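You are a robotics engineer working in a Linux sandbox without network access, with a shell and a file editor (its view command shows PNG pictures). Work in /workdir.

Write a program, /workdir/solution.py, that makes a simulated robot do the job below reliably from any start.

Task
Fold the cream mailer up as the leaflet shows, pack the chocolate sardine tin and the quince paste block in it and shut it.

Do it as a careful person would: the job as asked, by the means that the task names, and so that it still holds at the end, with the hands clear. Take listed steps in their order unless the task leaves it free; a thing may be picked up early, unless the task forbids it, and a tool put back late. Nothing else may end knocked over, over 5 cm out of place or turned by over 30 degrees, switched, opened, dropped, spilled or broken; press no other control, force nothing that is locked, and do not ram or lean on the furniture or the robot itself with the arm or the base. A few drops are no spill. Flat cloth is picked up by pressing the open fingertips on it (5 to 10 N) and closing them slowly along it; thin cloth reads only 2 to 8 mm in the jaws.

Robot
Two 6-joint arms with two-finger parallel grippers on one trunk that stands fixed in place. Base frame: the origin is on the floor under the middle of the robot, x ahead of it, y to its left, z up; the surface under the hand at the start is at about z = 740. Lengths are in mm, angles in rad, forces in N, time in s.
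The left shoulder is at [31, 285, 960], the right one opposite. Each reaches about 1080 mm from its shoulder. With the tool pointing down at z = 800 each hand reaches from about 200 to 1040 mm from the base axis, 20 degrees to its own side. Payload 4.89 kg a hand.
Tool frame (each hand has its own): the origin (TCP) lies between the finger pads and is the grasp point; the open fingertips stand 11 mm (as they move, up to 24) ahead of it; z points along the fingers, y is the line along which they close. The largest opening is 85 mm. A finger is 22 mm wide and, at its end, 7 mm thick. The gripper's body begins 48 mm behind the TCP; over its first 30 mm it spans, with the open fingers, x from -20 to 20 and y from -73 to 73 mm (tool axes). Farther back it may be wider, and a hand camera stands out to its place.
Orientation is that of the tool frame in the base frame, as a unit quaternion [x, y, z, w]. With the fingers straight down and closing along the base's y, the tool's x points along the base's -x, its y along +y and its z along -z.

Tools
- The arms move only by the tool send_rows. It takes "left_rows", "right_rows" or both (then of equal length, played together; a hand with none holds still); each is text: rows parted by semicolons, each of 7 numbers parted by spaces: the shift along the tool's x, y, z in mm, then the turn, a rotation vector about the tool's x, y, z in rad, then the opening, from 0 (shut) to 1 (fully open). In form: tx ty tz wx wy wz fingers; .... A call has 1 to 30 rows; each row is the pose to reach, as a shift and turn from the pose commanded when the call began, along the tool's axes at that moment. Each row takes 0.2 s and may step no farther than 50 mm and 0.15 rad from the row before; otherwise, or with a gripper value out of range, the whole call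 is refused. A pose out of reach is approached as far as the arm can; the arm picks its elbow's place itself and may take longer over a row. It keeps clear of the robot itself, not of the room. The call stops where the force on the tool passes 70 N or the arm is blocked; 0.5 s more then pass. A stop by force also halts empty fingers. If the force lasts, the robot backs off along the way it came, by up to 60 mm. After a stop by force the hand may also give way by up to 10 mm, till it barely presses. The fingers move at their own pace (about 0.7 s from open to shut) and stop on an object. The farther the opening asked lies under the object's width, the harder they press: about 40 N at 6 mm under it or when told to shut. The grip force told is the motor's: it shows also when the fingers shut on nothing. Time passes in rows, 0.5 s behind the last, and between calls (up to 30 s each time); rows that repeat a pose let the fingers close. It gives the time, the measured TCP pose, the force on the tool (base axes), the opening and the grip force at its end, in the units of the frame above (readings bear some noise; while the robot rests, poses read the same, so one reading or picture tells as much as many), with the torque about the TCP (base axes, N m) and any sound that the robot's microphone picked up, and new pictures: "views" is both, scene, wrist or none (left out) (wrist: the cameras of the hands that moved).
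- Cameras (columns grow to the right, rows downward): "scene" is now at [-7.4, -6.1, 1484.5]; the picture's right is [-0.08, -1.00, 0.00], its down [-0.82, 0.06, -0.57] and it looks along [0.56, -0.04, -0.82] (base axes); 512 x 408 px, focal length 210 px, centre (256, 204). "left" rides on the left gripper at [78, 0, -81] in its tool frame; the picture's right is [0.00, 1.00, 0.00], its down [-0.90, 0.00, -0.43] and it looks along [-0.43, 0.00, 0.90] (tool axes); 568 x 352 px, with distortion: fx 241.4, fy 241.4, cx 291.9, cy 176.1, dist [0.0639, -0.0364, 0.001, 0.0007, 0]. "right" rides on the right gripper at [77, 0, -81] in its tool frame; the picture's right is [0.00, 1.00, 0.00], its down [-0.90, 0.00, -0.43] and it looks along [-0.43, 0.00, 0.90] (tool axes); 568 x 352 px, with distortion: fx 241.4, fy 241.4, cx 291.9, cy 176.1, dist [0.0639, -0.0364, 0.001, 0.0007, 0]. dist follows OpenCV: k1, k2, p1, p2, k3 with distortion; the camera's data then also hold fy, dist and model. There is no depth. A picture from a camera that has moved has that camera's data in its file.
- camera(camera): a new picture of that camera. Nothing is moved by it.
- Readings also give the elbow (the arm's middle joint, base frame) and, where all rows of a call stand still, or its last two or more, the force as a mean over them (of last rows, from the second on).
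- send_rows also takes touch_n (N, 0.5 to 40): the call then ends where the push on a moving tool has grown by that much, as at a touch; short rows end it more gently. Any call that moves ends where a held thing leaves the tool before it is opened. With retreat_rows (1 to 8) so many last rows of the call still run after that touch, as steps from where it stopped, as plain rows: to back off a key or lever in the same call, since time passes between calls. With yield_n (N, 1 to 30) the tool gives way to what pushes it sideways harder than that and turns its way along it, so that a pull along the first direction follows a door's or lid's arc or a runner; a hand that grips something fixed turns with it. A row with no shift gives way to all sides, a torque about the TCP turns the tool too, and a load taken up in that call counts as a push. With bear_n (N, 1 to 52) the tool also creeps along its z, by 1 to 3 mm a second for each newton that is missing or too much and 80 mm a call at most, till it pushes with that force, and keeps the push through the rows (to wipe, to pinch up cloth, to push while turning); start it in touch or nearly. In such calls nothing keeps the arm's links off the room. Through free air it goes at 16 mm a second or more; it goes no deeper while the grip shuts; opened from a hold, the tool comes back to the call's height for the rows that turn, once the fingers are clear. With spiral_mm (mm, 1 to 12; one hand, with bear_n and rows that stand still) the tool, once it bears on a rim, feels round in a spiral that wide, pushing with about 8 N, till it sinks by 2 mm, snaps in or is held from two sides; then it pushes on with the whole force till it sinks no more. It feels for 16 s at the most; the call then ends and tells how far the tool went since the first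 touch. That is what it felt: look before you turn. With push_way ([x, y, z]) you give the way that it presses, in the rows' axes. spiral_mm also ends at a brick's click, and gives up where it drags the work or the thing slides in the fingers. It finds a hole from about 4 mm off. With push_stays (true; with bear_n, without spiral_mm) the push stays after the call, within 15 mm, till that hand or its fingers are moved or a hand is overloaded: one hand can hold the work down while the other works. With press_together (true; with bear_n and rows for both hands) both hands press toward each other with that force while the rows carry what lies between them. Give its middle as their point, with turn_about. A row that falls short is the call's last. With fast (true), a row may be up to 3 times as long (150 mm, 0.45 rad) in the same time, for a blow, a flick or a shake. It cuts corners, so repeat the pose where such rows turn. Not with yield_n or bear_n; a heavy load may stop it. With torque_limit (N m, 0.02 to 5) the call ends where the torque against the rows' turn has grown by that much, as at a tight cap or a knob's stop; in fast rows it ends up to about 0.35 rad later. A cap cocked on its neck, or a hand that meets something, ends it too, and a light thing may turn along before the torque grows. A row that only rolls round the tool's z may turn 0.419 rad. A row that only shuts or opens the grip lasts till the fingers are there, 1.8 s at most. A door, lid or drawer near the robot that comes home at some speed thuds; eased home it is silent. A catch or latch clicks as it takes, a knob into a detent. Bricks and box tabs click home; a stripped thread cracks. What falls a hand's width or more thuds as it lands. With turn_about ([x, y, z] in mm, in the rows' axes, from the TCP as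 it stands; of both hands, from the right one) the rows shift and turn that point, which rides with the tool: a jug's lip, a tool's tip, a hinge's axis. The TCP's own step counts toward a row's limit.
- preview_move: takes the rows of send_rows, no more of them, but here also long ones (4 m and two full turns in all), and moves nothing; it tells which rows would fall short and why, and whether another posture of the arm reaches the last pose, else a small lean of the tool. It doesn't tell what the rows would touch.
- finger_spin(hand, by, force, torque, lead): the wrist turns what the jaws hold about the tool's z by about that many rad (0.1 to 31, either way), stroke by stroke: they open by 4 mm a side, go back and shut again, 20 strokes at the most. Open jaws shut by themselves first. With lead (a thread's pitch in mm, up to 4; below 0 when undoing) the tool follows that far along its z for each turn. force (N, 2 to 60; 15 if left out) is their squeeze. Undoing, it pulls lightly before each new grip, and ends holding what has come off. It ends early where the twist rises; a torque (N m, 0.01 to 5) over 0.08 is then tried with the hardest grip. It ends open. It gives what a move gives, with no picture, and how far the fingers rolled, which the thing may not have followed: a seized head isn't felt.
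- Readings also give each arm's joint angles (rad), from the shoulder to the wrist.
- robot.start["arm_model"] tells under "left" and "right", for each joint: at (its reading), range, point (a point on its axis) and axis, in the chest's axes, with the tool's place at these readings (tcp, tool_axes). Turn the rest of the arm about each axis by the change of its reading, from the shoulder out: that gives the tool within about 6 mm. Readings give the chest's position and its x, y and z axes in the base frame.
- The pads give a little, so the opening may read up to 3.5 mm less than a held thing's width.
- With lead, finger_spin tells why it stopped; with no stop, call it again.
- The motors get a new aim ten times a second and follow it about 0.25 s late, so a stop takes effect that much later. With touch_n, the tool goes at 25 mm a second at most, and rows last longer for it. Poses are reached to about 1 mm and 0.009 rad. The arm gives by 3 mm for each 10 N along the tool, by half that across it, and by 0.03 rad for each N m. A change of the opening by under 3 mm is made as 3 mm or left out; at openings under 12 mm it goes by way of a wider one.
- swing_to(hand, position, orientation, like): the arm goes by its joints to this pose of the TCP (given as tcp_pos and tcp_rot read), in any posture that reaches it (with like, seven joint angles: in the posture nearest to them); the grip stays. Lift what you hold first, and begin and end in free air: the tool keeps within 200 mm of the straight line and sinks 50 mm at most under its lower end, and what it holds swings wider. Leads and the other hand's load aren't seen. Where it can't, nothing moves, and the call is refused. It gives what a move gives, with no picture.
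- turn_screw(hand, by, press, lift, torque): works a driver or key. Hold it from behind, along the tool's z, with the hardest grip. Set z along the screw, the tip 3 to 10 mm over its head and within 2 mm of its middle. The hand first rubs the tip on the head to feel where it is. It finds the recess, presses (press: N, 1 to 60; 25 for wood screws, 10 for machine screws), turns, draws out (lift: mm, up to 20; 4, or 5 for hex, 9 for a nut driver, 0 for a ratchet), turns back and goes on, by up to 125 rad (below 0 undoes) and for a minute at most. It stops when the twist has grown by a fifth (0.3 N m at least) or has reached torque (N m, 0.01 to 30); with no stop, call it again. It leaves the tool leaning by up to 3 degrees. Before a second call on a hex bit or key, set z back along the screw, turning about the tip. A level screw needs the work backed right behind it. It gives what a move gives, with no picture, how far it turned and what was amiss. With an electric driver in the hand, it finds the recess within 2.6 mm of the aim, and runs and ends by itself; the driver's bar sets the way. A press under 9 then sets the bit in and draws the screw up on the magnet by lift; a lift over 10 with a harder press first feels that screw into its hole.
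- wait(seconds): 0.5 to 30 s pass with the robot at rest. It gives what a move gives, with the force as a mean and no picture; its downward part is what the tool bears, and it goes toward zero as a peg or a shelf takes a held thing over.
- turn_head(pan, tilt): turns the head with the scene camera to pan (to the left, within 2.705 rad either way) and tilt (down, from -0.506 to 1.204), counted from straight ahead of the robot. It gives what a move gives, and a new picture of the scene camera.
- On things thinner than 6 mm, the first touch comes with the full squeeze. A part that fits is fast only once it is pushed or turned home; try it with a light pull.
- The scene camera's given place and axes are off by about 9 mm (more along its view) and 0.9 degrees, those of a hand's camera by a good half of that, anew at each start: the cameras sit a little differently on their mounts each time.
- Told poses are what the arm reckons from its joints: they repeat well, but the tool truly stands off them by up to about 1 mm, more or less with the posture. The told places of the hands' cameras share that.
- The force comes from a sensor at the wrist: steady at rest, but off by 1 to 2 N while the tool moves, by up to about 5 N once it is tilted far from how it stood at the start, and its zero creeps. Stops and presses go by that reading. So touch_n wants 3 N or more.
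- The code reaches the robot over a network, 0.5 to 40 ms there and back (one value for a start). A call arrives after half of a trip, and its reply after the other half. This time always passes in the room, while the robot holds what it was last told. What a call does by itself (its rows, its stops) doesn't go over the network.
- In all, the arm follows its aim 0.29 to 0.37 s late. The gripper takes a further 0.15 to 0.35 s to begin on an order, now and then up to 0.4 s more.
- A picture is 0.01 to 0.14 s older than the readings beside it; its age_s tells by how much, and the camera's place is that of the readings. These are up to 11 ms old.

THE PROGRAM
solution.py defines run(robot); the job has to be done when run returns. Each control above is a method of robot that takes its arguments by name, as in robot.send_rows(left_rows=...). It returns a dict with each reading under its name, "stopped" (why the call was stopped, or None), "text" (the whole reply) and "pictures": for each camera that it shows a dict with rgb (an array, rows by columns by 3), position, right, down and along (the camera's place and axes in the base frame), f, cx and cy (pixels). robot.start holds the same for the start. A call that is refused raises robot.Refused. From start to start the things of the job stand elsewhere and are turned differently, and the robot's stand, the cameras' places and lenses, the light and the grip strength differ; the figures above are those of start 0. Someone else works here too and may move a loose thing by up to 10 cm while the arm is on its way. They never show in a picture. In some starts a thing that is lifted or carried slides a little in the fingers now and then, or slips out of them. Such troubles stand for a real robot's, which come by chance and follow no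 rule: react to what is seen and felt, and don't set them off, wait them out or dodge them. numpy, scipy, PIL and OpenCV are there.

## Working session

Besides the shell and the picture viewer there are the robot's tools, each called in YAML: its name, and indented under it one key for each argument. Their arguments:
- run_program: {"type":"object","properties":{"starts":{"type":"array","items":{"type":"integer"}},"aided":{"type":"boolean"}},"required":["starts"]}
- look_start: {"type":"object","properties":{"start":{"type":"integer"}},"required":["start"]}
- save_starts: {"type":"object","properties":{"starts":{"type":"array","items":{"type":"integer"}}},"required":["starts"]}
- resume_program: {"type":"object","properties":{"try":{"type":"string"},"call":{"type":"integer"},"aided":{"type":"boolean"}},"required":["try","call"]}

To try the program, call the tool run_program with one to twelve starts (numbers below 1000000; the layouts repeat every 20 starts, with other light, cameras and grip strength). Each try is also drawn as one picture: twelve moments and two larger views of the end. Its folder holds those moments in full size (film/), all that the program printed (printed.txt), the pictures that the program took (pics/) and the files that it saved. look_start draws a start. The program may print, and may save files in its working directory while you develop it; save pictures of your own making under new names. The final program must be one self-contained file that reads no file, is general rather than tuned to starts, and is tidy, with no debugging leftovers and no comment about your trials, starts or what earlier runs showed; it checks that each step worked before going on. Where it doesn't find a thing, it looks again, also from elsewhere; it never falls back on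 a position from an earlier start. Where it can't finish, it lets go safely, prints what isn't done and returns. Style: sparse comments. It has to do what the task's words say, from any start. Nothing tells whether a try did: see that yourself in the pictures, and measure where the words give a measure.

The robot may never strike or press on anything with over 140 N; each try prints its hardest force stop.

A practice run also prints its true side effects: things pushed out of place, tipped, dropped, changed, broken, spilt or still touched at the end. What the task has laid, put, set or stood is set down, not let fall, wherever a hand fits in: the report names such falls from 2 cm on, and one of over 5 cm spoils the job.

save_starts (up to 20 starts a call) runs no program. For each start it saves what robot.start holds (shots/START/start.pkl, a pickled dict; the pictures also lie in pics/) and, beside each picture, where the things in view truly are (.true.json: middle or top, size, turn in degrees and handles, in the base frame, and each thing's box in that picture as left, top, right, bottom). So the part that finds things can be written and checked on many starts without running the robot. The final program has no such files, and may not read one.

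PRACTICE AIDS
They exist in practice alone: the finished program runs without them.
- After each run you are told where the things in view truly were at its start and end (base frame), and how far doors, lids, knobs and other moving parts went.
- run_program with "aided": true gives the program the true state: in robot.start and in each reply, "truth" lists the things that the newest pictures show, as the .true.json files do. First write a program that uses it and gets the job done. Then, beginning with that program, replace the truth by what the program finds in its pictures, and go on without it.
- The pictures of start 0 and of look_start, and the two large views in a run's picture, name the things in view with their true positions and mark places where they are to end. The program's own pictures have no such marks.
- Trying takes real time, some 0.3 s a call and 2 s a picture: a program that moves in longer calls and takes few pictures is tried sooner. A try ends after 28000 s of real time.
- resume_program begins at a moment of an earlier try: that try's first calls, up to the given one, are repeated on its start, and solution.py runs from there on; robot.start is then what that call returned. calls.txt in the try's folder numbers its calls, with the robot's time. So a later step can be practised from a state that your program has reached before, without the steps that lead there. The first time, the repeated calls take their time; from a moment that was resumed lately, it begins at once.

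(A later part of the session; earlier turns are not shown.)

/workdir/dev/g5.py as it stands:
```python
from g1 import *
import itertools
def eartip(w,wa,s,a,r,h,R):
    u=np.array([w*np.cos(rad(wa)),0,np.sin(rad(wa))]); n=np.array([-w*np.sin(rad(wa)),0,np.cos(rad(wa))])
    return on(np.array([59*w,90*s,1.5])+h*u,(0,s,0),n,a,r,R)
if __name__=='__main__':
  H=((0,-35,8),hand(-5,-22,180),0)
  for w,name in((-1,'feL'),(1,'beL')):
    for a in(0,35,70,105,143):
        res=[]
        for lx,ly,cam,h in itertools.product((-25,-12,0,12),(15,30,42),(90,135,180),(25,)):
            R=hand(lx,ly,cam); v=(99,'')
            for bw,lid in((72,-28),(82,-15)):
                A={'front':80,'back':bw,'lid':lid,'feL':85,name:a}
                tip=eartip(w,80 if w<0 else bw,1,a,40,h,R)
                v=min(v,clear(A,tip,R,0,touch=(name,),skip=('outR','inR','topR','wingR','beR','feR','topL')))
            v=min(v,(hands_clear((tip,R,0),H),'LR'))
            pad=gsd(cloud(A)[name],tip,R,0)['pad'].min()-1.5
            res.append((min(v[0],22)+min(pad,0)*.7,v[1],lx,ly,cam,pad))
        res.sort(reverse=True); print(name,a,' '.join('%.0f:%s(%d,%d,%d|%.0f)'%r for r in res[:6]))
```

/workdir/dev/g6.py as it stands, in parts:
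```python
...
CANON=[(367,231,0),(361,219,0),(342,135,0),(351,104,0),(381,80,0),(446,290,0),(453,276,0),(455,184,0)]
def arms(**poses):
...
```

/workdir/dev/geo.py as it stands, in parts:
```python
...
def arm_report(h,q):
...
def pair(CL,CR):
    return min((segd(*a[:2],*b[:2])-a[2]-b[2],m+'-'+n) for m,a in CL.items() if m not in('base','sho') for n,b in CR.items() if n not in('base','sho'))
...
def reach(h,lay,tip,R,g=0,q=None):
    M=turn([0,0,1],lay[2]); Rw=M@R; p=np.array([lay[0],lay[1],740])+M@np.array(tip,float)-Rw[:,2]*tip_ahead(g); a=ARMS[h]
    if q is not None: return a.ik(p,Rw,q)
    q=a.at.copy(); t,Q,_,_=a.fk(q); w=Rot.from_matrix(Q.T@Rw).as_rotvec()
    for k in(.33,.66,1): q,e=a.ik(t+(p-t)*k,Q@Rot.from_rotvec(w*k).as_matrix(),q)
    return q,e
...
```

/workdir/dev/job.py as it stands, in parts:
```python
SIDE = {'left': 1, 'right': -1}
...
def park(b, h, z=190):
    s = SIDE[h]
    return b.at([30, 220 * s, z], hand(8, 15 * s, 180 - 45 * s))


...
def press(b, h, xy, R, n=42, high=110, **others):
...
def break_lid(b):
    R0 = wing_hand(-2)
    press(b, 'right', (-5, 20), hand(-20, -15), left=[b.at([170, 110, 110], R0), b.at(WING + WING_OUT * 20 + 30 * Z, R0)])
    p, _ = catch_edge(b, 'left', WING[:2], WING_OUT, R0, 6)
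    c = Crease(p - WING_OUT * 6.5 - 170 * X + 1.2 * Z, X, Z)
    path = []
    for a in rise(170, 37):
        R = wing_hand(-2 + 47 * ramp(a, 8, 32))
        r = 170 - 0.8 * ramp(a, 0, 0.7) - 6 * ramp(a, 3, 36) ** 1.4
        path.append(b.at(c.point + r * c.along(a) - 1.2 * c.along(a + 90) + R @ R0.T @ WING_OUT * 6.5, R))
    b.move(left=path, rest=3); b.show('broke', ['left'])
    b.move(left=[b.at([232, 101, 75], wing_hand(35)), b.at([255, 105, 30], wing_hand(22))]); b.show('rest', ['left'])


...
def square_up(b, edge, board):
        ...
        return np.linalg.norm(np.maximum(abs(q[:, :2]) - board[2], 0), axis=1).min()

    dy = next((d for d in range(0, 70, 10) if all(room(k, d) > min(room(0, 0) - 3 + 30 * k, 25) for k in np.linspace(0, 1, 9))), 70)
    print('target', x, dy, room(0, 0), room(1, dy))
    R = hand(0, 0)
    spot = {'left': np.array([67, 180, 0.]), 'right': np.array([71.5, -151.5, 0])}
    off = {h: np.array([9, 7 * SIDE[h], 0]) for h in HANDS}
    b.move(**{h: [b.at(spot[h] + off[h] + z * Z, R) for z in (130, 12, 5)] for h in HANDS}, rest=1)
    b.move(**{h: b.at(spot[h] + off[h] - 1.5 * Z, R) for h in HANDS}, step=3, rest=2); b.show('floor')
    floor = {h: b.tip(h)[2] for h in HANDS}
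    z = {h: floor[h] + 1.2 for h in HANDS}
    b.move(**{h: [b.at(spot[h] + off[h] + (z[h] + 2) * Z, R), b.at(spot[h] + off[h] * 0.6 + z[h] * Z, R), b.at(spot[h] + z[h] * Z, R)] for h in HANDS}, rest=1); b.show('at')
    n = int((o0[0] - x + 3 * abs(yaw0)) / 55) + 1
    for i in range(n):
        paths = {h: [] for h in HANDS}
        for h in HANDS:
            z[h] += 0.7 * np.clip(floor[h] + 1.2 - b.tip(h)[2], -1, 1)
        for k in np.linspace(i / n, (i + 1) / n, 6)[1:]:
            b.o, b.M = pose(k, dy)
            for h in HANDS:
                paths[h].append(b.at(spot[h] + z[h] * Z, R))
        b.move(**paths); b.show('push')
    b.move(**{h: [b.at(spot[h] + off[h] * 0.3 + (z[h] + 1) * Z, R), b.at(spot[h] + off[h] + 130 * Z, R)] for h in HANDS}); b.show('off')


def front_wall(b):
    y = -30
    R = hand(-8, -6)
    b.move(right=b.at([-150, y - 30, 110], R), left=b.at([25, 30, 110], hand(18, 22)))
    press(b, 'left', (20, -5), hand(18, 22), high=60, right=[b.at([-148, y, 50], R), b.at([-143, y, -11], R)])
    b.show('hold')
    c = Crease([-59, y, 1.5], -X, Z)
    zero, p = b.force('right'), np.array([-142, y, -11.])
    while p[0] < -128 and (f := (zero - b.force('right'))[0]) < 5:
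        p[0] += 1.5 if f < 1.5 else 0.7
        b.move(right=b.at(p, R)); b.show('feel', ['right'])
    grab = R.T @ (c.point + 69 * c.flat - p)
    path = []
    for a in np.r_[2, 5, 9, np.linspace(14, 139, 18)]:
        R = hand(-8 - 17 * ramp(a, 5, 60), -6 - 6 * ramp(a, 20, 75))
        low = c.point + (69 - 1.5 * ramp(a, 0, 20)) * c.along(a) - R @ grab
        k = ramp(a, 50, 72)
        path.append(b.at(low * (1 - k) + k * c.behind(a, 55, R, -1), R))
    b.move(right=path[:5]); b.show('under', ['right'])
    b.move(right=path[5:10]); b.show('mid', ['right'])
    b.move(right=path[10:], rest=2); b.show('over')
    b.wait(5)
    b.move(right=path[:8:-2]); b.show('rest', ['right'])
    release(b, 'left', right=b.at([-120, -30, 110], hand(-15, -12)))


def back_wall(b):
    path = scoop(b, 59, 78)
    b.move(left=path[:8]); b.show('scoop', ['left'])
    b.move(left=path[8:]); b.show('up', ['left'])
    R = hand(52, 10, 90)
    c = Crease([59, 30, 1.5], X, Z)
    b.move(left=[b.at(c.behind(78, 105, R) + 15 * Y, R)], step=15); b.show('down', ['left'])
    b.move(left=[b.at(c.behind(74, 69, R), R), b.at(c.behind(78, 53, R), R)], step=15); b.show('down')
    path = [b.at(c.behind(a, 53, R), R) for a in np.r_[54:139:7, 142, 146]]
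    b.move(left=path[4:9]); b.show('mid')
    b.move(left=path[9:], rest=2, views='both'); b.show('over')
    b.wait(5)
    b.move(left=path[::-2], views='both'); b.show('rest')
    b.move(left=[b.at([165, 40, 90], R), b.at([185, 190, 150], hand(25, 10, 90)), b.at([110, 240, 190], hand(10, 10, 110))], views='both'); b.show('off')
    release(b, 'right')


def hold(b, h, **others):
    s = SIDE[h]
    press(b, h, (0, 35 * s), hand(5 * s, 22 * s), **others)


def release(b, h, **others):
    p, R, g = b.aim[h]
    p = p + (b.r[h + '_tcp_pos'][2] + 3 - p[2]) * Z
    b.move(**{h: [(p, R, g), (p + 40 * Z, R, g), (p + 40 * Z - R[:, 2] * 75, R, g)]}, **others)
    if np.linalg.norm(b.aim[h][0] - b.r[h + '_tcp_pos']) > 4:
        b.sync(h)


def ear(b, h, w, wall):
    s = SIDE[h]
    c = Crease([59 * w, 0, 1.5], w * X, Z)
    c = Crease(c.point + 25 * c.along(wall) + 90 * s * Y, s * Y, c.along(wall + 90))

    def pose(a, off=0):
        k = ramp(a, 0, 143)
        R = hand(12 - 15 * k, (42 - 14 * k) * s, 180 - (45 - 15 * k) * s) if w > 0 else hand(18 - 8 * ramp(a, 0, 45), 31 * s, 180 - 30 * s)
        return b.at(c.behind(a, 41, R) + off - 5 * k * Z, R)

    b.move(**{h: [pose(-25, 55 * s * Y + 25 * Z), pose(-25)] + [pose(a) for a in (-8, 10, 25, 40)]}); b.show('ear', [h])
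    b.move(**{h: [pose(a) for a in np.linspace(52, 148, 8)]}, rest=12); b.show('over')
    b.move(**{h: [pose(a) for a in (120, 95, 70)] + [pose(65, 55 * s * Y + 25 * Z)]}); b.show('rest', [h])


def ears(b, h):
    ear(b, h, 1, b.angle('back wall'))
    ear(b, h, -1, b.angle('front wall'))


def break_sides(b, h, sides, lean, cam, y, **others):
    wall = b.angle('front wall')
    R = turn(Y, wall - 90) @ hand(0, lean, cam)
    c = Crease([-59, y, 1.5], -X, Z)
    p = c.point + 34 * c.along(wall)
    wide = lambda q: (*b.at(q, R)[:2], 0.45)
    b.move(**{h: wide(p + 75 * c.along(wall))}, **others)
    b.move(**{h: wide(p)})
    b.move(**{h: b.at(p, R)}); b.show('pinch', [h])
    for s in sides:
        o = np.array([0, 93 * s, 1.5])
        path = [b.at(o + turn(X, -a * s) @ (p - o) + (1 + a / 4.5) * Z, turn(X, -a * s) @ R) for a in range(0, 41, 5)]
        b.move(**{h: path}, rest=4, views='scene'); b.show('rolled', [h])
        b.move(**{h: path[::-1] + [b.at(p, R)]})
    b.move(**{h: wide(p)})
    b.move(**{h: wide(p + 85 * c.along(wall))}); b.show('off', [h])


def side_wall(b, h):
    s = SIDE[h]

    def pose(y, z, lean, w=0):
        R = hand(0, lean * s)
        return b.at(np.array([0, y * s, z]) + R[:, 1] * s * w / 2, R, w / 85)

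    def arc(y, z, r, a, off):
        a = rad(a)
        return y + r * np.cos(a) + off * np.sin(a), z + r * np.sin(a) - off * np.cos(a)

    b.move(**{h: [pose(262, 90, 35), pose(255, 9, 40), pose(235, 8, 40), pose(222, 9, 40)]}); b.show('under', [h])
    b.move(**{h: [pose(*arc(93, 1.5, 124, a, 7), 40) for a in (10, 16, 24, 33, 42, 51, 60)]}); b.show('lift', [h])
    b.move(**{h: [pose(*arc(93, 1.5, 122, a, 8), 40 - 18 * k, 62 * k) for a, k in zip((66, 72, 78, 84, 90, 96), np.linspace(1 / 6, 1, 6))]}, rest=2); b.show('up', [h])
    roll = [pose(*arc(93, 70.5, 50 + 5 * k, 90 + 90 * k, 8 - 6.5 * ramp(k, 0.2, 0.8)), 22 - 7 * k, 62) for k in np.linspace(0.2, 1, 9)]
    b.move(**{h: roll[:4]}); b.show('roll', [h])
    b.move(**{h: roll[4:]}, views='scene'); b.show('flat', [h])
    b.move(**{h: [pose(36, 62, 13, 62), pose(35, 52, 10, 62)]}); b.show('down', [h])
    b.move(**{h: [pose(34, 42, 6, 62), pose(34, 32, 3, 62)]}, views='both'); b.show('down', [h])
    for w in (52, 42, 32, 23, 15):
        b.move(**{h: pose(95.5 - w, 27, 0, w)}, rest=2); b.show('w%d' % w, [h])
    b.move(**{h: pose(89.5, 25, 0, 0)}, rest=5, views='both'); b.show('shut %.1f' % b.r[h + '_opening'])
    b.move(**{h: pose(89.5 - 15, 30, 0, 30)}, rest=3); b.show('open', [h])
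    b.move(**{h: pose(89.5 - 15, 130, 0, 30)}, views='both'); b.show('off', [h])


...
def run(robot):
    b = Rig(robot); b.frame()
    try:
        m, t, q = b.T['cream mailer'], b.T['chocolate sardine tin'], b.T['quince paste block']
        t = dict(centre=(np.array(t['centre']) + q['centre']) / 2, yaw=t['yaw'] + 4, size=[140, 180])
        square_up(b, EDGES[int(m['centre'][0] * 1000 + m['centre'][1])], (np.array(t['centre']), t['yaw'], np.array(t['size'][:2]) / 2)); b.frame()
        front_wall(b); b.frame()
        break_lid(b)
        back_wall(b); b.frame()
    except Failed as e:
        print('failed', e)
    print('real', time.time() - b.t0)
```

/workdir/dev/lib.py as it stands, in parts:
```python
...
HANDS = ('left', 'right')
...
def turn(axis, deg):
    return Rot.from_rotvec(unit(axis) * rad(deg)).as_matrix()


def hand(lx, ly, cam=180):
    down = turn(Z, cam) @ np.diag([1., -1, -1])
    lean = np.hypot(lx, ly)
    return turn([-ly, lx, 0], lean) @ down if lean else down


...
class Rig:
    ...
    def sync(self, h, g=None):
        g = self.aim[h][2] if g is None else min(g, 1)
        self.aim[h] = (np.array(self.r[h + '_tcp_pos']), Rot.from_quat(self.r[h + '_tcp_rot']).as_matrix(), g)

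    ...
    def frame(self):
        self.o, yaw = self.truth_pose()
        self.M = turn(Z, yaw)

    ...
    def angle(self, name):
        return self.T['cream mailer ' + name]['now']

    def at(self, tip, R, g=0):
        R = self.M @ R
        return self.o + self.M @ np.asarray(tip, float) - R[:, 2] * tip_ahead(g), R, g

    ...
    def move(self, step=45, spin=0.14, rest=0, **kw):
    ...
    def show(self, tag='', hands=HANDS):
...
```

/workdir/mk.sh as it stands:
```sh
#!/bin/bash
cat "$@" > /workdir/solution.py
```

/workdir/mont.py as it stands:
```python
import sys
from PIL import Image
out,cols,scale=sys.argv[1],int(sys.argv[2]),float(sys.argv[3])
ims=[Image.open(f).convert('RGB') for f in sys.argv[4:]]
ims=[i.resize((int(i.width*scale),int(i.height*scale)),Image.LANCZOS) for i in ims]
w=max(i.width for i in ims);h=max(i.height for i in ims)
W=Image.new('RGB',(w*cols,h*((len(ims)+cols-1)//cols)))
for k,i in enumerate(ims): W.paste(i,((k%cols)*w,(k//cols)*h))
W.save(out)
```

resume_program:
  try: "029_start12"
  call: 47
  aided: true

```text
start 12: the program ran to its end; ended at 156 s after 24 calls; force stops 0; side effects: parcel front is still touched; picture: runs/031_start12/film.png
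truly, at the start (base frame, mm): cream mailer middle [451.0, 231.0, 741.0], turned -126.0 degrees; chocolate sardine tin middle [509.0, -100.0, 758.0], turned -54.0 degrees; cream mailer inside top [455.0, 229.0, 743.0], turned -126.0 degrees; quince paste block middle [437.0, -161.0, 758.0], turned -47.0 degrees; cream mailer left inner wall middle [572.0, 395.0, 741.0], turned to 0.0 degrees (shut 90.0, open 0.0); cream mailer left wall top middle [550.0, 365.0, 741.0], turned to 0.0 degrees (shut 90.0, open 0.0); cream mailer left outer wall middle [528.0, 334.0, 741.0], turned to -0.0 degrees (shut 90.0, open 0.0); cream mailer left front ear middle [447.0, 380.0, 741.0], turned to -0.0 degrees (shut 90.0, open 0.0); order board middle [473.0, -131.0, 744.0], turned -50.0 degrees; cream mailer left back ear middle [595.0, 270.0, 741.0], turned to 0.0 degrees (shut 90.0, open 0.0); cream mailer front wall middle [377.0, 287.0, 741.0], turned to 0.0 degrees (shut 90.0, open 0.0); cream mailer right lid wing middle [537.0, 34.0, 741.0], turned to 0.0 degrees (shut 90.0, open 0.0); cream mailer back wall middle [527.0, 176.0, 741.0], turned to -0.0 degrees (shut 90.0, open 0.0); cream mailer left lid wing middle [665.0, 208.0, 741.0], turned to 0.0 degrees (shut 90.0, open 0.0); cream mailer right back ear middle [456.0, 83.0, 741.0], turned to 0.0 degrees (shut 90.0, open 0.0); cream mailer tuck flap middle [671.0, 69.0, 741.0], turned to -0.0 degrees (shut 90.0, open 0.0)
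truly, at the end (base frame, mm): cream mailer middle [364.0, 238.0, 776.0], turned -91.0 degrees; cream mailer inside top [368.0, 238.0, 777.0], turned -91.0 degrees; quince paste block middle [437.0, -161.0, 758.0], turned -47.0 degrees; cream mailer front wall middle [295.0, 249.0, 807.0], turned to 72.8 degrees (shut 90.0, open 0.0); cream mailer right front ear middle [319.0, 161.0, 842.0], turned to 81.6 degrees (shut 90.0, open 0.0); cream mailer left front ear middle [322.0, 340.0, 784.0], turned to 80.0 degrees (shut 90.0, open 0.0); cream mailer right outer wall middle [362.0, 116.0, 816.0], turned to 0.0 degrees (shut 90.0, open 0.0); cream mailer right back ear middle [413.0, 162.0, 844.0], turned to 84.8 degrees (shut 90.0, open 0.0); cream mailer back wall middle [439.0, 246.0, 805.0], turned to 63.3 degrees (shut 90.0, open 0.0); cream mailer left outer wall middle [366.0, 361.0, 744.0], turned to 14.0 degrees (shut 90.0, open 0.0); cream mailer left back ear middle [416.0, 339.0, 786.0], turned to 80.9 degrees (shut 90.0, open 0.0); cream mailer left wall top middle [367.0, 399.0, 742.0], turned to 2.6 degrees (shut 90.0, open 0.0); cream mailer right inner wall middle [360.0, 45.0, 839.0], turned to -0.0 degrees (shut 90.0, open 0.0); cream mailer lid middle [498.0, 266.0, 870.0], turned to -22.9 degrees (shut 90.0, open 0.0); cream mailer left inner wall middle [367.0, 436.0, 741.0], turned to 1.5 degrees (shut 90.0, open 0.0); cream mailer right lid wing middle [496.0, 164.0, 903.0], turned to -0.0 degrees (shut 90.0, open 0.0)
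truly, parts that move: cream mailer left inner wall turns from 90 (shut) to 0 (open) degrees: 0 at the start, 0 to 1.5 on the way, 1.5 at the end; cream mailer left wall top turns from 90 (shut) to 0 (open) degrees: 0 at the start, 0 to 2.6 on the way, 2.6 at the end; cream mailer left outer wall turns from 90 (shut) to 0 (open) degrees: -0 at the start, -0 to 14 on the way, 14 at the end; cream mailer left front ear turns from 90 (shut) to 0 (open) degrees: -0 at the start, -1 to 144.8 on the way, 80 at the end; cream mailer left back ear turns from 90 (shut) to 0 (open) degrees: 0 at the start, -1 to 146.3 on the way, 80.9 at the end; cream mailer front wall turns from 90 (shut) to 0 (open) degrees: 0 at the start, 0 to 89.8 on the way, 72.8 at the end; cream mailer right lid wing turns from 90 (shut) to 0 (open) degrees: 0 at the start, 0 to 0 on the way, -0 at the end; cream mailer back wall turns from 90 (shut) to 0 (open) degrees: -0 at the start, -0 to 81.6 on the way, 63.3 at the end
#4 104s ear L[49.1 126.6 30.6] F[2.0 -0.1 -0.5] M[0.0 0.0 0.0] t0 bw=82 fw=80 lbe=37 lfe=-1 lwing=1 rbe=-1 rfe=-1
#5 109s over L[36.3 60.1 31.8] F[0.6 0.9 -0.4] R[0.2 -36.4 3.8] F[-4.9 -5.4 38.4] M[0.0 0.0 0.0] t0 bw=68 fw=80 lbe=146 lfe=-1 lwing=1 l=-23 rbe=-1 rfe=-1
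#6 110s rest L[34.5 169.5 59.2] F[1.1 -0.3 0.4] M[-0.0 0.2 0.0] t0 bw=66 fw=80 lbe=81 lfe=-1 lwing=1 rbe=-1 rfe=-1
#7 113s ear L[-48.1 129.0 29.3] F[-1.1 0.2 -0.7] M[-0.0 0.2 0.0] t0 bw=66 fw=90 lbe=81 lfe=33 rbe=-1 rfe=-1
#8 118s over L[-32.5 60.4 28.6] F[1.6 0.7 0.4] R[0.3 -36.3 3.8] F[-5.0 -5.4 38.7] M[0.6 0.2 0.0] t0 bw=66 fw=76 lbe=81 lfe=145 rbe=-1 rfe=-1
#9 120s rest L[-32.9 173.8 55.9] F[0.2 -1.3 0.2] M[0.6 0.2 0.0] t0 bw=66 fw=73 lbe=81 lfe=80 rbe=-1 rfe=-1
#14 130s ear R[51.1 -128.2 30.6] F[1.2 1.8 -0.2] M[-0.2 -0.2 -0.1] t0 bw=68 fw=73 lbe=81 lfe=80 rbe=40 rfe=-1
#15 135s over L[0.6 34.0 3.2] F[-7.4 -2.0 45.9] R[41.1 -61.9 30.8] F[-1.1 0.8 0.9] M[-0.2 -0.2 -0.1] t0 bw=66 fw=73 lbe=81 lfe=80 l=-23 rbe=151 rfe=-1
#16 137s rest R[38.6 -171.5 59.4] F[-0.1 1.7 0.7] M[-0.2 -0.2 -0.1] t0 bw=63 fw=73 lbe=81 lfe=80 rbe=85 rfe=-1
#17 140s ear R[-51.3 -130.9 27.4] F[-2.2 0.6 0.4] M[-0.2 0.0 -0.2] t0 bw=63 fw=86 lbe=81 lfe=80 l=-23 rbe=85 rfe=31
#18 144s over L[0.8 34.1 3.2] F[-7.0 -1.6 45.7] R[-35.9 -61.7 28.5] F[-0.0 -0.2 0.4] M[-0.2 0.0 -0.2] t0 bw=63 fw=74 lbe=81 lfe=80 l=-23 rbe=85 rfe=147
#19 146s rest R[-36.0 -175.2 56.8] F[-0.2 1.5 -0.1] M[-0.2 0.0 -0.2] t0 bw=63 fw=72 lbe=81 lfe=80 l=-23 rbe=85 rfe=82
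#23 155s pinch R[-69.4 -1.0 32.8] F[-1.1 1.8 2.0] M[-0.2 0.2 -0.2] t0 bw=63 fw=72 lbe=81 lfe=80 l=-23 rbe=85 rfe=82
  #24 right hand out of reach, approached as far as the arm can: row 5 (row 5: the arm would meet the other arm; short by 3.0 mm and 0.035 rad)
failed out of reach
real 108.39081382751465
```

```bash
cd /workdir
cd dev; cat > g7.py <<'E'
from g6 import *
def rolled(lean,y,a,s=1):
    R=turn([0,1,0],-12)@hand(0,lean,270); p=np.array([-66,y,35.]); o=np.array([0,93*s,1.5]); Q=turn([1,0,0],-a*s)
    return o+Q@(p-o)+[0,0,10],Q@R,0
for lean,y in((-24,0),(-30,0),(-35,0),(-35,30)):
    CR=[arm_report('right',reach('right',lay,*rolled(lean,y,40))[0])[1] for lay in CANON]
    res=[]
    for x,yy,z in itertools.product((350,430,500,600),(250,350,450,600),(200,330,450)):
        q,e=reach('left',(0,0,0),(x,yy,z),hand(0,0,180)); r,CL=arm_report('left',q)
        if e<1 and min(v[0] for v in r.values())>30: res.append((min(pair(CL,C) for C in CR),x,yy,z))
    res.sort(reverse=True); print(lean,y,['%.0f %s (%d,%d,%d)'%(*r[0],*r[1:]) for r in res[:4]], arms(right=rolled(lean,y,40,-1)))
E
python3 g7.py
```

```text
-24 0 ['101 grip-fore (350,250,450)', '95 upper-w2 (430,250,450)', '74 upper-w2 (500,250,450)', '72 upper-grip (350,350,450)'] (np.float64(11.561114867728534), 'rfore-w3')
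-30 0 ['104 upper-w2 (430,250,450)', '103 grip-fore (350,250,450)', '84 upper-w2 (500,250,450)', '75 upper-w2 (430,350,450)'] (np.float64(0.8554092769220389), 'rw2')
-35 0 ['112 upper-w2 (430,250,450)', '107 grip-w3 (350,250,450)', '95 upper-w2 (500,250,450)', '81 upper-grip (430,350,450)'] (np.float64(-18.34681557668216), 'rw2')
-35 30 ['114 upper-w2 (350,250,450)', '100 upper-w2 (430,250,450)', '85 upper-w2 (500,250,450)', '75 upper-w2 (350,350,450)'] (np.float64(0.6141191532778976), 'rw2')
```

```bash
cd /workdir; tail -6 runs/031_start12/calls.txt; cat > dev/e9.py <<'E'


def run(robot):
    b = Rig(robot); b.frame()
    b.T.setdefault('cream mailer front wall', {'now': 72})
    try:
        for h in HANDS:
            p, R, g = b.aim[h]
            b.move(**{h: (p + Z, R, g)}); b.sync(h)
        break_sides(b, 'right', (1, -1), -22, 270, 0, left=(np.array([420, 280, 1170.]), hand(0, 0), 0)); b.frame()
        b.move(right=park(b, 'right'))
        b.move(left=park(b, 'left'))
        hold(b, 'left'); b.frame()
        side_wall(b, 'right')
    except Failed as e:
        print('failed', e)
    print('real', time.time() - b.t0)
E
./mk.sh dev/lib.py dev/job.py dev/e9.py
```

```text
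66 146.0 s send_rows
67 148.5 s send_rows
68 152.0 s send_rows
69 153.1 s send_rows
70 154.6 s send_rows
71 156.4 s send_rows
```

resume_program:
  try: "031_start12"
  call: 67
  aided: true

```text
start 12: the program ran to its end; ended at 211 s after 31 calls; force stops 0; side effects: parcel is still touched; picture: runs/032_start12/film.png
truly, at the start (base frame, mm): cream mailer middle [451.0, 231.0, 741.0], turned -126.0 degrees; chocolate sardine tin middle [509.0, -100.0, 758.0], turned -54.0 degrees; cream mailer inside top [455.0, 229.0, 743.0], turned -126.0 degrees; quince paste block middle [437.0, -161.0, 758.0], turned -47.0 degrees; cream mailer left inner wall middle [572.0, 395.0, 741.0], turned to 0.0 degrees (shut 90.0, open 0.0); cream mailer left wall top middle [550.0, 365.0, 741.0], turned to 0.0 degrees (shut 90.0, open 0.0); cream mailer left outer wall middle [528.0, 334.0, 741.0], turned to -0.0 degrees (shut 90.0, open 0.0); cream mailer left front ear middle [447.0, 380.0, 741.0], turned to -0.0 degrees (shut 90.0, open 0.0); order board middle [473.0, -131.0, 744.0], turned -50.0 degrees; cream mailer left back ear middle [595.0, 270.0, 741.0], turned to 0.0 degrees (shut 90.0, open 0.0); cream mailer front wall middle [377.0, 287.0, 741.0], turned to 0.0 degrees (shut 90.0, open 0.0); cream mailer right lid wing middle [537.0, 34.0, 741.0], turned to 0.0 degrees (shut 90.0, open 0.0); cream mailer back wall middle [527.0, 176.0, 741.0], turned to -0.0 degrees (shut 90.0, open 0.0); cream mailer left lid wing middle [665.0, 208.0, 741.0], turned to 0.0 degrees (shut 90.0, open 0.0); cream mailer right back ear middle [456.0, 83.0, 741.0], turned to 0.0 degrees (shut 90.0, open 0.0); cream mailer tuck flap middle [671.0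, 69.0, 741.0], turned to -0.0 degrees (shut 90.0, open 0.0)
truly, at the end (base frame, mm): cream mailer middle [364.0, 233.0, 741.0], turned -91.0 degrees; chocolate sardine tin middle [509.0, -100.0, 758.0], turned -54.0 degrees; cream mailer inside top [368.0, 233.0, 743.0], turned -91.0 degrees; quince paste block middle [437.0, -161.0, 758.0], turned -47.0 degrees; cream mailer right inner wall middle [362.0, 122.0, 828.0], turned to 59.0 degrees (shut 90.0, open 0.0); cream mailer left back ear middle [416.0, 326.0, 783.0], turned to 80.6 degrees (shut 90.0, open 0.0); cream mailer left front ear middle [317.0, 328.0, 782.0], turned to 79.6 degrees (shut 90.0, open 0.0); cream mailer right wall top middle [362.0, 98.0, 801.0], turned to 22.8 degrees (shut 90.0, open 0.0); cream mailer left outer wall middle [366.0, 360.0, 749.0], turned to 12.3 degrees (shut 90.0, open 0.0); cream mailer back wall middle [439.0, 231.0, 772.0], turned to 62.7 degrees (shut 90.0, open 0.0); cream mailer front wall middle [291.0, 234.0, 773.0], turned to 65.8 degrees (shut 90.0, open 0.0); cream mailer right front ear middle [314.0, 140.0, 782.0], turned to 81.6 degrees (shut 90.0, open 0.0); cream mailer right back ear middle [413.0, 139.0, 783.0], turned to 84.8 degrees (shut 90.0, open 0.0); cream mailer right outer wall middle [362.0, 119.0, 770.0], turned to 54.2 degrees (shut 90.0, open 0.0); cream mailer left wall top middle [367.0, 397.0, 757.0], turned to 1.2 degrees (shut 90.0, open 0.0); cream mailer right lid wing middle [497.0, 123.0, 840.0], turned to -0.0 degrees (shut 90.0, open 0.0)
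truly, parts that move: cream mailer left inner wall turns from 90 (shut) to 0 (open) degrees: 0 at the start, 0 to 2.9 on the way, 1.2 at the end; cream mailer left wall top turns from 90 (shut) to 0 (open) degrees: 0 at the start, 0 to 1.2 on the way, 1.2 at the end; cream mailer left outer wall turns from 90 (shut) to 0 (open) degrees: -0 at the start, -0 to 32.7 on the way, 12.3 at the end; cream mailer left front ear turns from 90 (shut) to 0 (open) degrees: -0 at the start, -1 to 144.8 on the way, 79.6 at the end; cream mailer left back ear turns from 90 (shut) to 0 (open) degrees: 0 at the start, -1 to 146.3 on the way, 80.6 at the end; cream mailer front wall turns from 90 (shut) to 0 (open) degrees: 0 at the start, 0 to 89.8 on the way, 65.8 at the end; cream mailer right lid wing turns from 90 (shut) to 0 (open) degrees: 0 at the start, 0 to 0 on the way, -0 at the end; cream mailer back wall turns from 90 (shut) to 0 (open) degrees: -0 at the start, -0 to 81.6 on the way, 62.7 at the end
=3 row=32
#11 172s off R[-95.7 -0.4 116.5] F[-1.2 2.1 0.9] M[-0.1 0.8 -0.1] t0 bw=63 fw=72 lbe=81 lfe=80 liw=1 lwing=1 low=12 lwt=1 l=-23 rbe=84 riw=1 row=12
#17 185s under R[-0.7 -223.1 9.7] F[-0.4 1.7 0.9] M[0.0 0.0 -0.0] t0 bw=63 fw=72 lbe=81 lfe=80 liw=1 lwing=1 low=12 lwt=1 l=-23 rbe=84 riw=1 row=15
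#18 188s lift R[-0.3 -161.8 105.5] F[-0.7 1.4 0.9] M[0.0 0.0 -0.0] t0 bw=63 fw=72 lbe=81 lfe=80 liw=1 lwing=1 low=12 lwt=1 l=-23 rbe=84 riw=6 row=56
#19 191s up R[0.4 -117.6 112.5] F[0.1 0.2 0.8] M[0.0 0.0 -0.0] t0 bw=63 fw=72 lbe=81 lfe=80 liw=1 lwing=1 low=12 lwt=1 l=-23 rbe=90 riw=7 row=90
#20 192s roll R[0.4 -89.0 101.5] F[0.8 -1.0 2.3] M[0.0 0.0 -0.0] t0 bw=63 fw=72 lbe=81 lfe=80 liw=1 lwing=1 low=12 lwt=1 l=-23 rbe=104 riw=14 row=96
#21 194s flat R[0.4 -68.6 65.0] F[0.6 -0.7 3.1] M[0.0 0.0 -0.0] t0 bw=63 fw=72 lbe=81 lfe=80 liw=1 lwing=1 low=12 lwt=1 l=-23 rbe=110 riw=30 row=96
#22 195s down R[0.4 -64.5 52.1] F[-1.3 1.9 11.0] M[0.0 0.0 -0.0] t0 bw=64 fw=71 lbe=81 lfe=80 liw=1 lwing=1 low=12 lwt=1 l=-23 rbe=111 riw=67 row=99
#23 196s down R[0.8 -57.2 44.6] F[-3.2 16.3 29.4] M[0.0 0.0 -0.0] t0 bw=63 fw=69 lbe=81 lfe=80 low=12 lwt=1 rbe=106 rfe=118 riw=91 row=98 rwt=16
#24 198s w52 R[0.8 -58.7 41.8] F[-1.4 25.2 26.1] M[0.0 0.0 -0.0] t0 bw=63 fw=68 lbe=81 lfe=80 low=12 lwt=1 rbe=103 rfe=115 riw=100 row=96 rwt=8
#25 200s w42 R[-0.1 -77.0 29.5] F[-0.4 0.6 10.8] M[0.0 0.0 -0.0] t0 bw=63 fw=66 lbe=81 lfe=80 low=12 lwt=1 rbe=91 rfe=91 riw=103 row=90 rwt=24
#26 201s w32 R[-0.1 -82.1 29.1] F[-1.3 -5.6 7.0] M[0.0 0.0 -0.0] t0 bw=63 fw=66 lbe=81 lfe=80 low=12 lwt=1 rbe=91 rfe=91 riw=104 row=90 rwt=23
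#27 202s w23 R[0.2 -82.9 28.3] F[0.4 3.2 4.5] M[0.0 0.0 -0.0] t0 bw=63 fw=66 lbe=81 lfe=80 low=12 lwt=1 rbe=89 rfe=89 riw=104 row=89 rwt=24
#28 204s w15 R[0.1 -84.3 30.1] F[-0.3 12.6 5.7] M[0.0 0.0 -0.0] t0 bw=63 fw=66 lbe=81 lfe=80 low=12 lwt=1 rbe=89 rfe=89 riw=99 row=88 rwt=26
#29 206s shut 42.5 L[0.4 34.4 3.6] F[-6.3 -3.1 45.8] R[0.2 -84.6 30.4] F[-1.5 15.0 10.3] M[0.0 0.0 -0.0] t0 bw=63 fw=66 lbe=81 lfe=80 low=12 lwt=1 rbe=89 rfe=89 riw=99 row=88 rwt=25
#30 209s open R[0.1 -87.6 33.7] F[-0.8 8.2 7.3] M[0.0 -0.2 0.1] t0 bw=63 fw=66 lbe=81 lfe=80 low=12 lwt=1 rbe=88 rfe=88 riw=93 row=86 rwt=24
  #31 stopped in row 3 (right hand): the held thing left the tool; the commanded pose is now the measured one
#31 211s off R[0.8 -89.6 104.2] F[0.1 -0.5 0.0] M[0.0 0.0 -0.0] t0 bw=63 fw=66 lbe=81 lfe=80 low=12 lwt=1 rbe=85 rfe=82 riw=59 row=54 rwt=23
real 117.25355195999146
```

```bash
cd /workdir; head -12 runs/032_start12/printed.txt | cut -c1-220; ls runs/032_start12/pics | grep png | tr '\n' ' '; cd runs/032_start12/pics; python3 /workdir/mont.py /tmp/a.png 3 1 $(ls *_right.png | tail -3) $(ls *_left.png | tail -1) $(ls *_scene.png | tail -2)
```

```text
#5 157s pinch R[-69.5 -0.9 33.8] F[-1.1 2.4 1.5] M[-0.8 -0.0 -0.2] t0 bw=63 fw=73 lbe=81 lfe=80 lwing=1 l=-23 rbe=85
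#6 161s rolled R[-69.0 42.3 95.8] F[-1.1 -1.0 1.0] M[-0.2 22.2 -0.0] t40 bw=63 fw=73 lbe=81 lfe=80 liw=3 lwing=1 low=33 l=-23 rbe=85 rfe=82
#8 167s rolled R[-69.1 -43.1 96.1] F[-2.8 4.2 3.5] M[0.4 -21.0 -0.0] t40 bw=63 fw=72 lbe=81 lfe=80 liw=1 lwing=1 low=12 lwt=1 l=-23 rbe=84 riw=3 row=32
#11 172s off R[-95.7 -0.4 116.5] F[-1.2 2.1 0.9] M[-0.1 0.8 -0.1] t0 bw=63 fw=72 lbe=81 lfe=80 liw=1 lwing=1 low=12 lwt=1 l=-23 rbe=84 riw=1 row=12
#17 185s under R[-0.7 -223.1 9.7] F[-0.4 1.7 0.9] M[0.0 0.0 -0.0] t0 bw=63 fw=72 lbe=81 lfe=80 liw=1 lwing=1 low=12 lwt=1 l=-23 rbe=84 riw=1 row=15
#18 188s lift R[-0.3 -161.8 105.5] F[-0.7 1.4 0.9] M[0.0 0.0 -0.0] t0 bw=63 fw=72 lbe=81 lfe=80 liw=1 lwing=1 low=12 lwt=1 l=-23 rbe=84 riw=6 row=56
#19 191s up R[0.4 -117.6 112.5] F[0.1 0.2 0.8] M[0.0 0.0 -0.0] t0 bw=63 fw=72 lbe=81 lfe=80 liw=1 lwing=1 low=12 lwt=1 l=-23 rbe=90 riw=7 row=90
#20 192s roll R[0.4 -89.0 101.5] F[0.8 -1.0 2.3] M[0.0 0.0 -0.0] t0 bw=63 fw=72 lbe=81 lfe=80 liw=1 lwing=1 low=12 lwt=1 l=-23 rbe=104 riw=14 row=96
#21 194s flat R[0.4 -68.6 65.0] F[0.6 -0.7 3.1] M[0.0 0.0 -0.0] t0 bw=63 fw=72 lbe=81 lfe=80 liw=1 lwing=1 low=12 lwt=1 l=-23 rbe=110 riw=30 row=96
#22 195s down R[0.4 -64.5 52.1] F[-1.3 1.9 11.0] M[0.0 0.0 -0.0] t0 bw=64 fw=71 lbe=81 lfe=80 liw=1 lwing=1 low=12 lwt=1 l=-23 rbe=111 riw=67 row=99
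#23 196s down R[0.8 -57.2 44.6] F[-3.2 16.3 29.4] M[0.0 0.0 -0.0] t0 bw=63 fw=69 lbe=81 lfe=80 low=12 lwt=1 rbe=106 rfe=118 riw=91 row=98 rwt=16
#24 198s w52 R[0.8 -58.7 41.8] F[-1.4 25.2 26.1] M[0.0 0.0 -0.0] t0 bw=63 fw=68 lbe=81 lfe=80 low=12 lwt=1 rbe=103 rfe=115 riw=100 row=96 rwt=8
099_scene.png 101_scene.png 116_scene.png 118_right.png 118_scene.png 124_right.png 124_scene.png 126_right.png 126_scene.png ls: cannot access '*_left.png': No such file or directory
```

View /tmp/a.png

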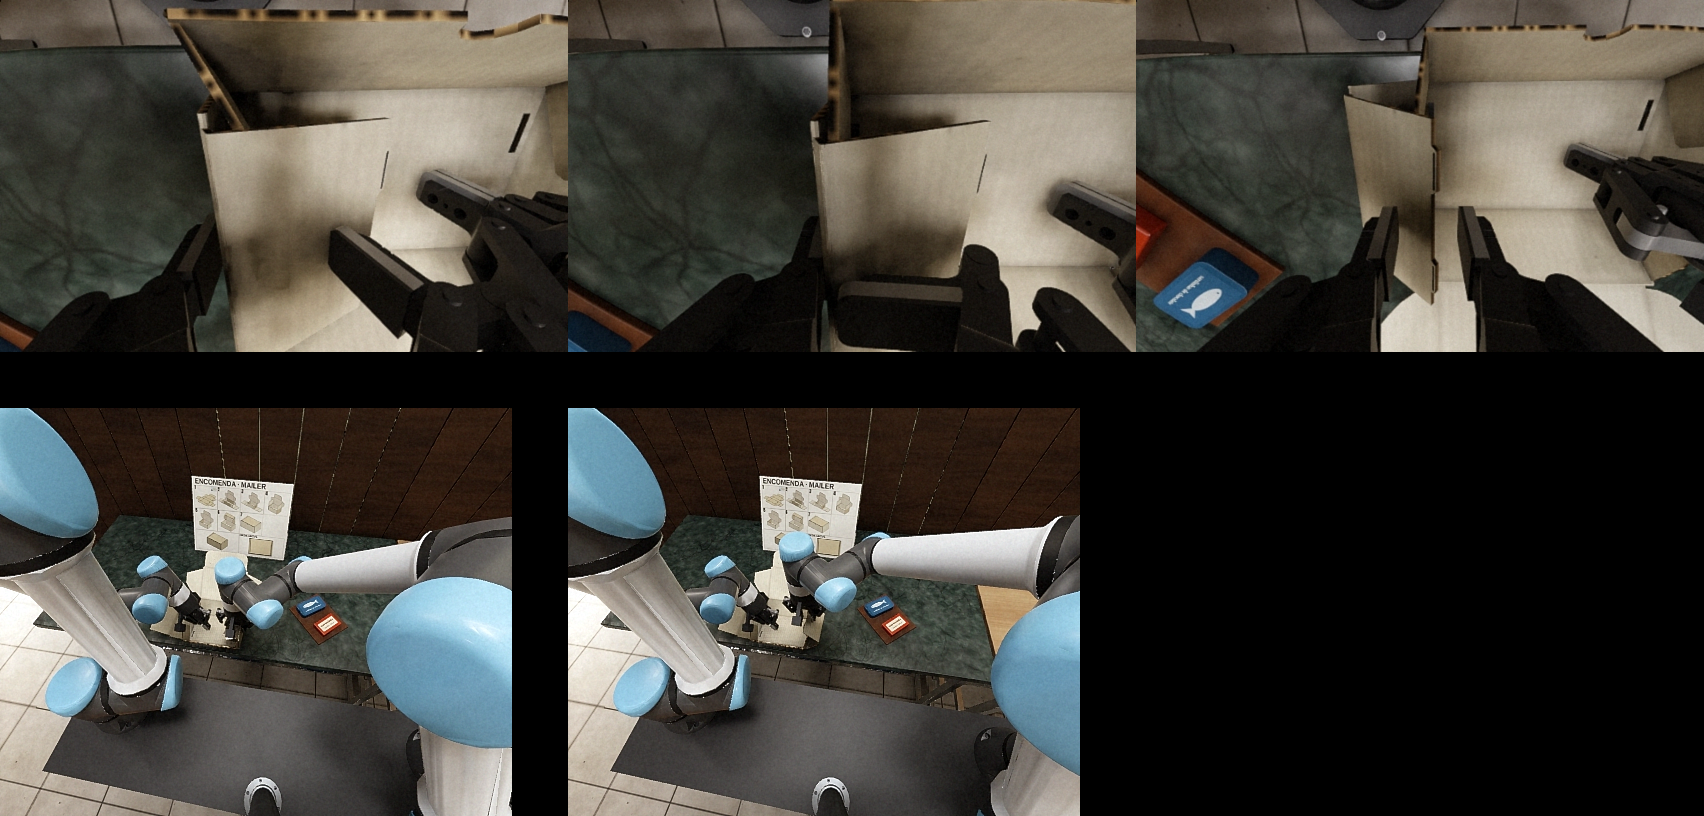

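```bash
cd /workdir
python3 - <<'E'
s=open('dev/job.py').read()
s=s.replace("    y = -30\n    R = hand(-8, -6)","    y = -38\n    R = hand(-8, -6)")
s=s.replace("press(b, 'left', (20, -5), hand(18, 22), high=60","press(b, 'left', (22, 5), hand(18, 22), high=60")
s=s.replace("np.r_[2, 5, 9, np.linspace(14, 139, 18)]","np.r_[2, 5, 9, np.linspace(14, 139, 18), 145, 150, 155]")
s=s.replace("b.move(right=path[:8:-2]); b.show('rest', ['right'])","b.move(right=path[:11:-2]); b.show('rest', ['right'])")
s=s.replace("press(b, 'right', (-5, 20), hand(-20, -15), left=[b.at([170","press(b, 'right', (-10, 20), hand(-22, -13), left=[b.at([170")
s=s.replace("np.r_[54:139:7, 142, 146]","np.r_[54:139:7, 143, 148, 153, 158]")
s=s.replace("b.move(left=path[::-2], views='both'); b.show('rest')","b.move(left=path[::-2], views='both'); b.show('rest', [])")
s=s.replace("def side_wall","""def seat_ears(b, h):
    s = SIDE[h]
    R = hand(0, 0, 180 - 90 * s)
    b.move(**{h: [b.at([0, 94 * s, z], R, 0.68) for z in (115, 78)]})
    b.move(**{h: b.at([0, 94 * s, 63.5], R, 0.68)}, step=5, rest=3); b.show('seat', [h])
    b.move(**{h: b.at([0, 94 * s, 115], R, 0.68)}); b.show('seated', [h])


def side_wall""")
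s=s.replace("    wall = b.angle('front wall')\n    R = turn(Y, wall - 90)","    wall = 88\n    R = turn(Y, wall - 90)")
s=s[:s.index("        back_wall(b); b.frame()")]+"""        back_wall(b); b.frame()
        hold(b, 'right'); b.frame()
        ears(b, 'left')
        release(b, 'right')
        hold(b, 'left', right=park(b, 'right', 120)); b.frame()
        ears(b, 'right')
        release(b, 'left', right=b.at([-60, -140, 130], hand(0, -15, 240)))
        break_sides(b, 'right', (1, -1), -22, 270, 0, left=(np.array([420, 280, 1170.]), hand(0, 0), 0)); b.frame()
        seat_ears(b, 'right')
        b.move(right=park(b, 'right'))
        b.move(left=park(b, 'left'))
        hold(b, 'left'); b.frame()
        side_wall(b, 'right')
    except Failed as e:
        print('failed', e)
    print('real', time.time() - b.t0)
"""
s=s.replace("; b.show('push')","").replace("; b.show('feel', ['right'])","").replace("; b.show('ear', [h])","").replace("; b.show('at')","").replace("; b.show('floor')","")
open('dev/job.py','w').write(s)
E
./mk.sh dev/lib.py dev/job.py; python3 dev/dry.py "front_wall(b); break_lid(b); back_wall(b)";  python3 dev/dry.py "b.move(left=b.at([20,130,430],hand(0,0))); seat_ears(b,'right')"
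```

```text
66 s 5:hold 16:under 17:mid 18:over 20:rest 25:broke 26:rest 27:scoop 28:up 29:down 30:down 31:mid 32:over 34:rest 35:off
pair cam-grip calls 18: 367/231=32 361/219=32 342/135=32 351/104=32 381/80=32 446/290=32 453/276=32 455/184=32
10 s 4:seat 5:seated
```

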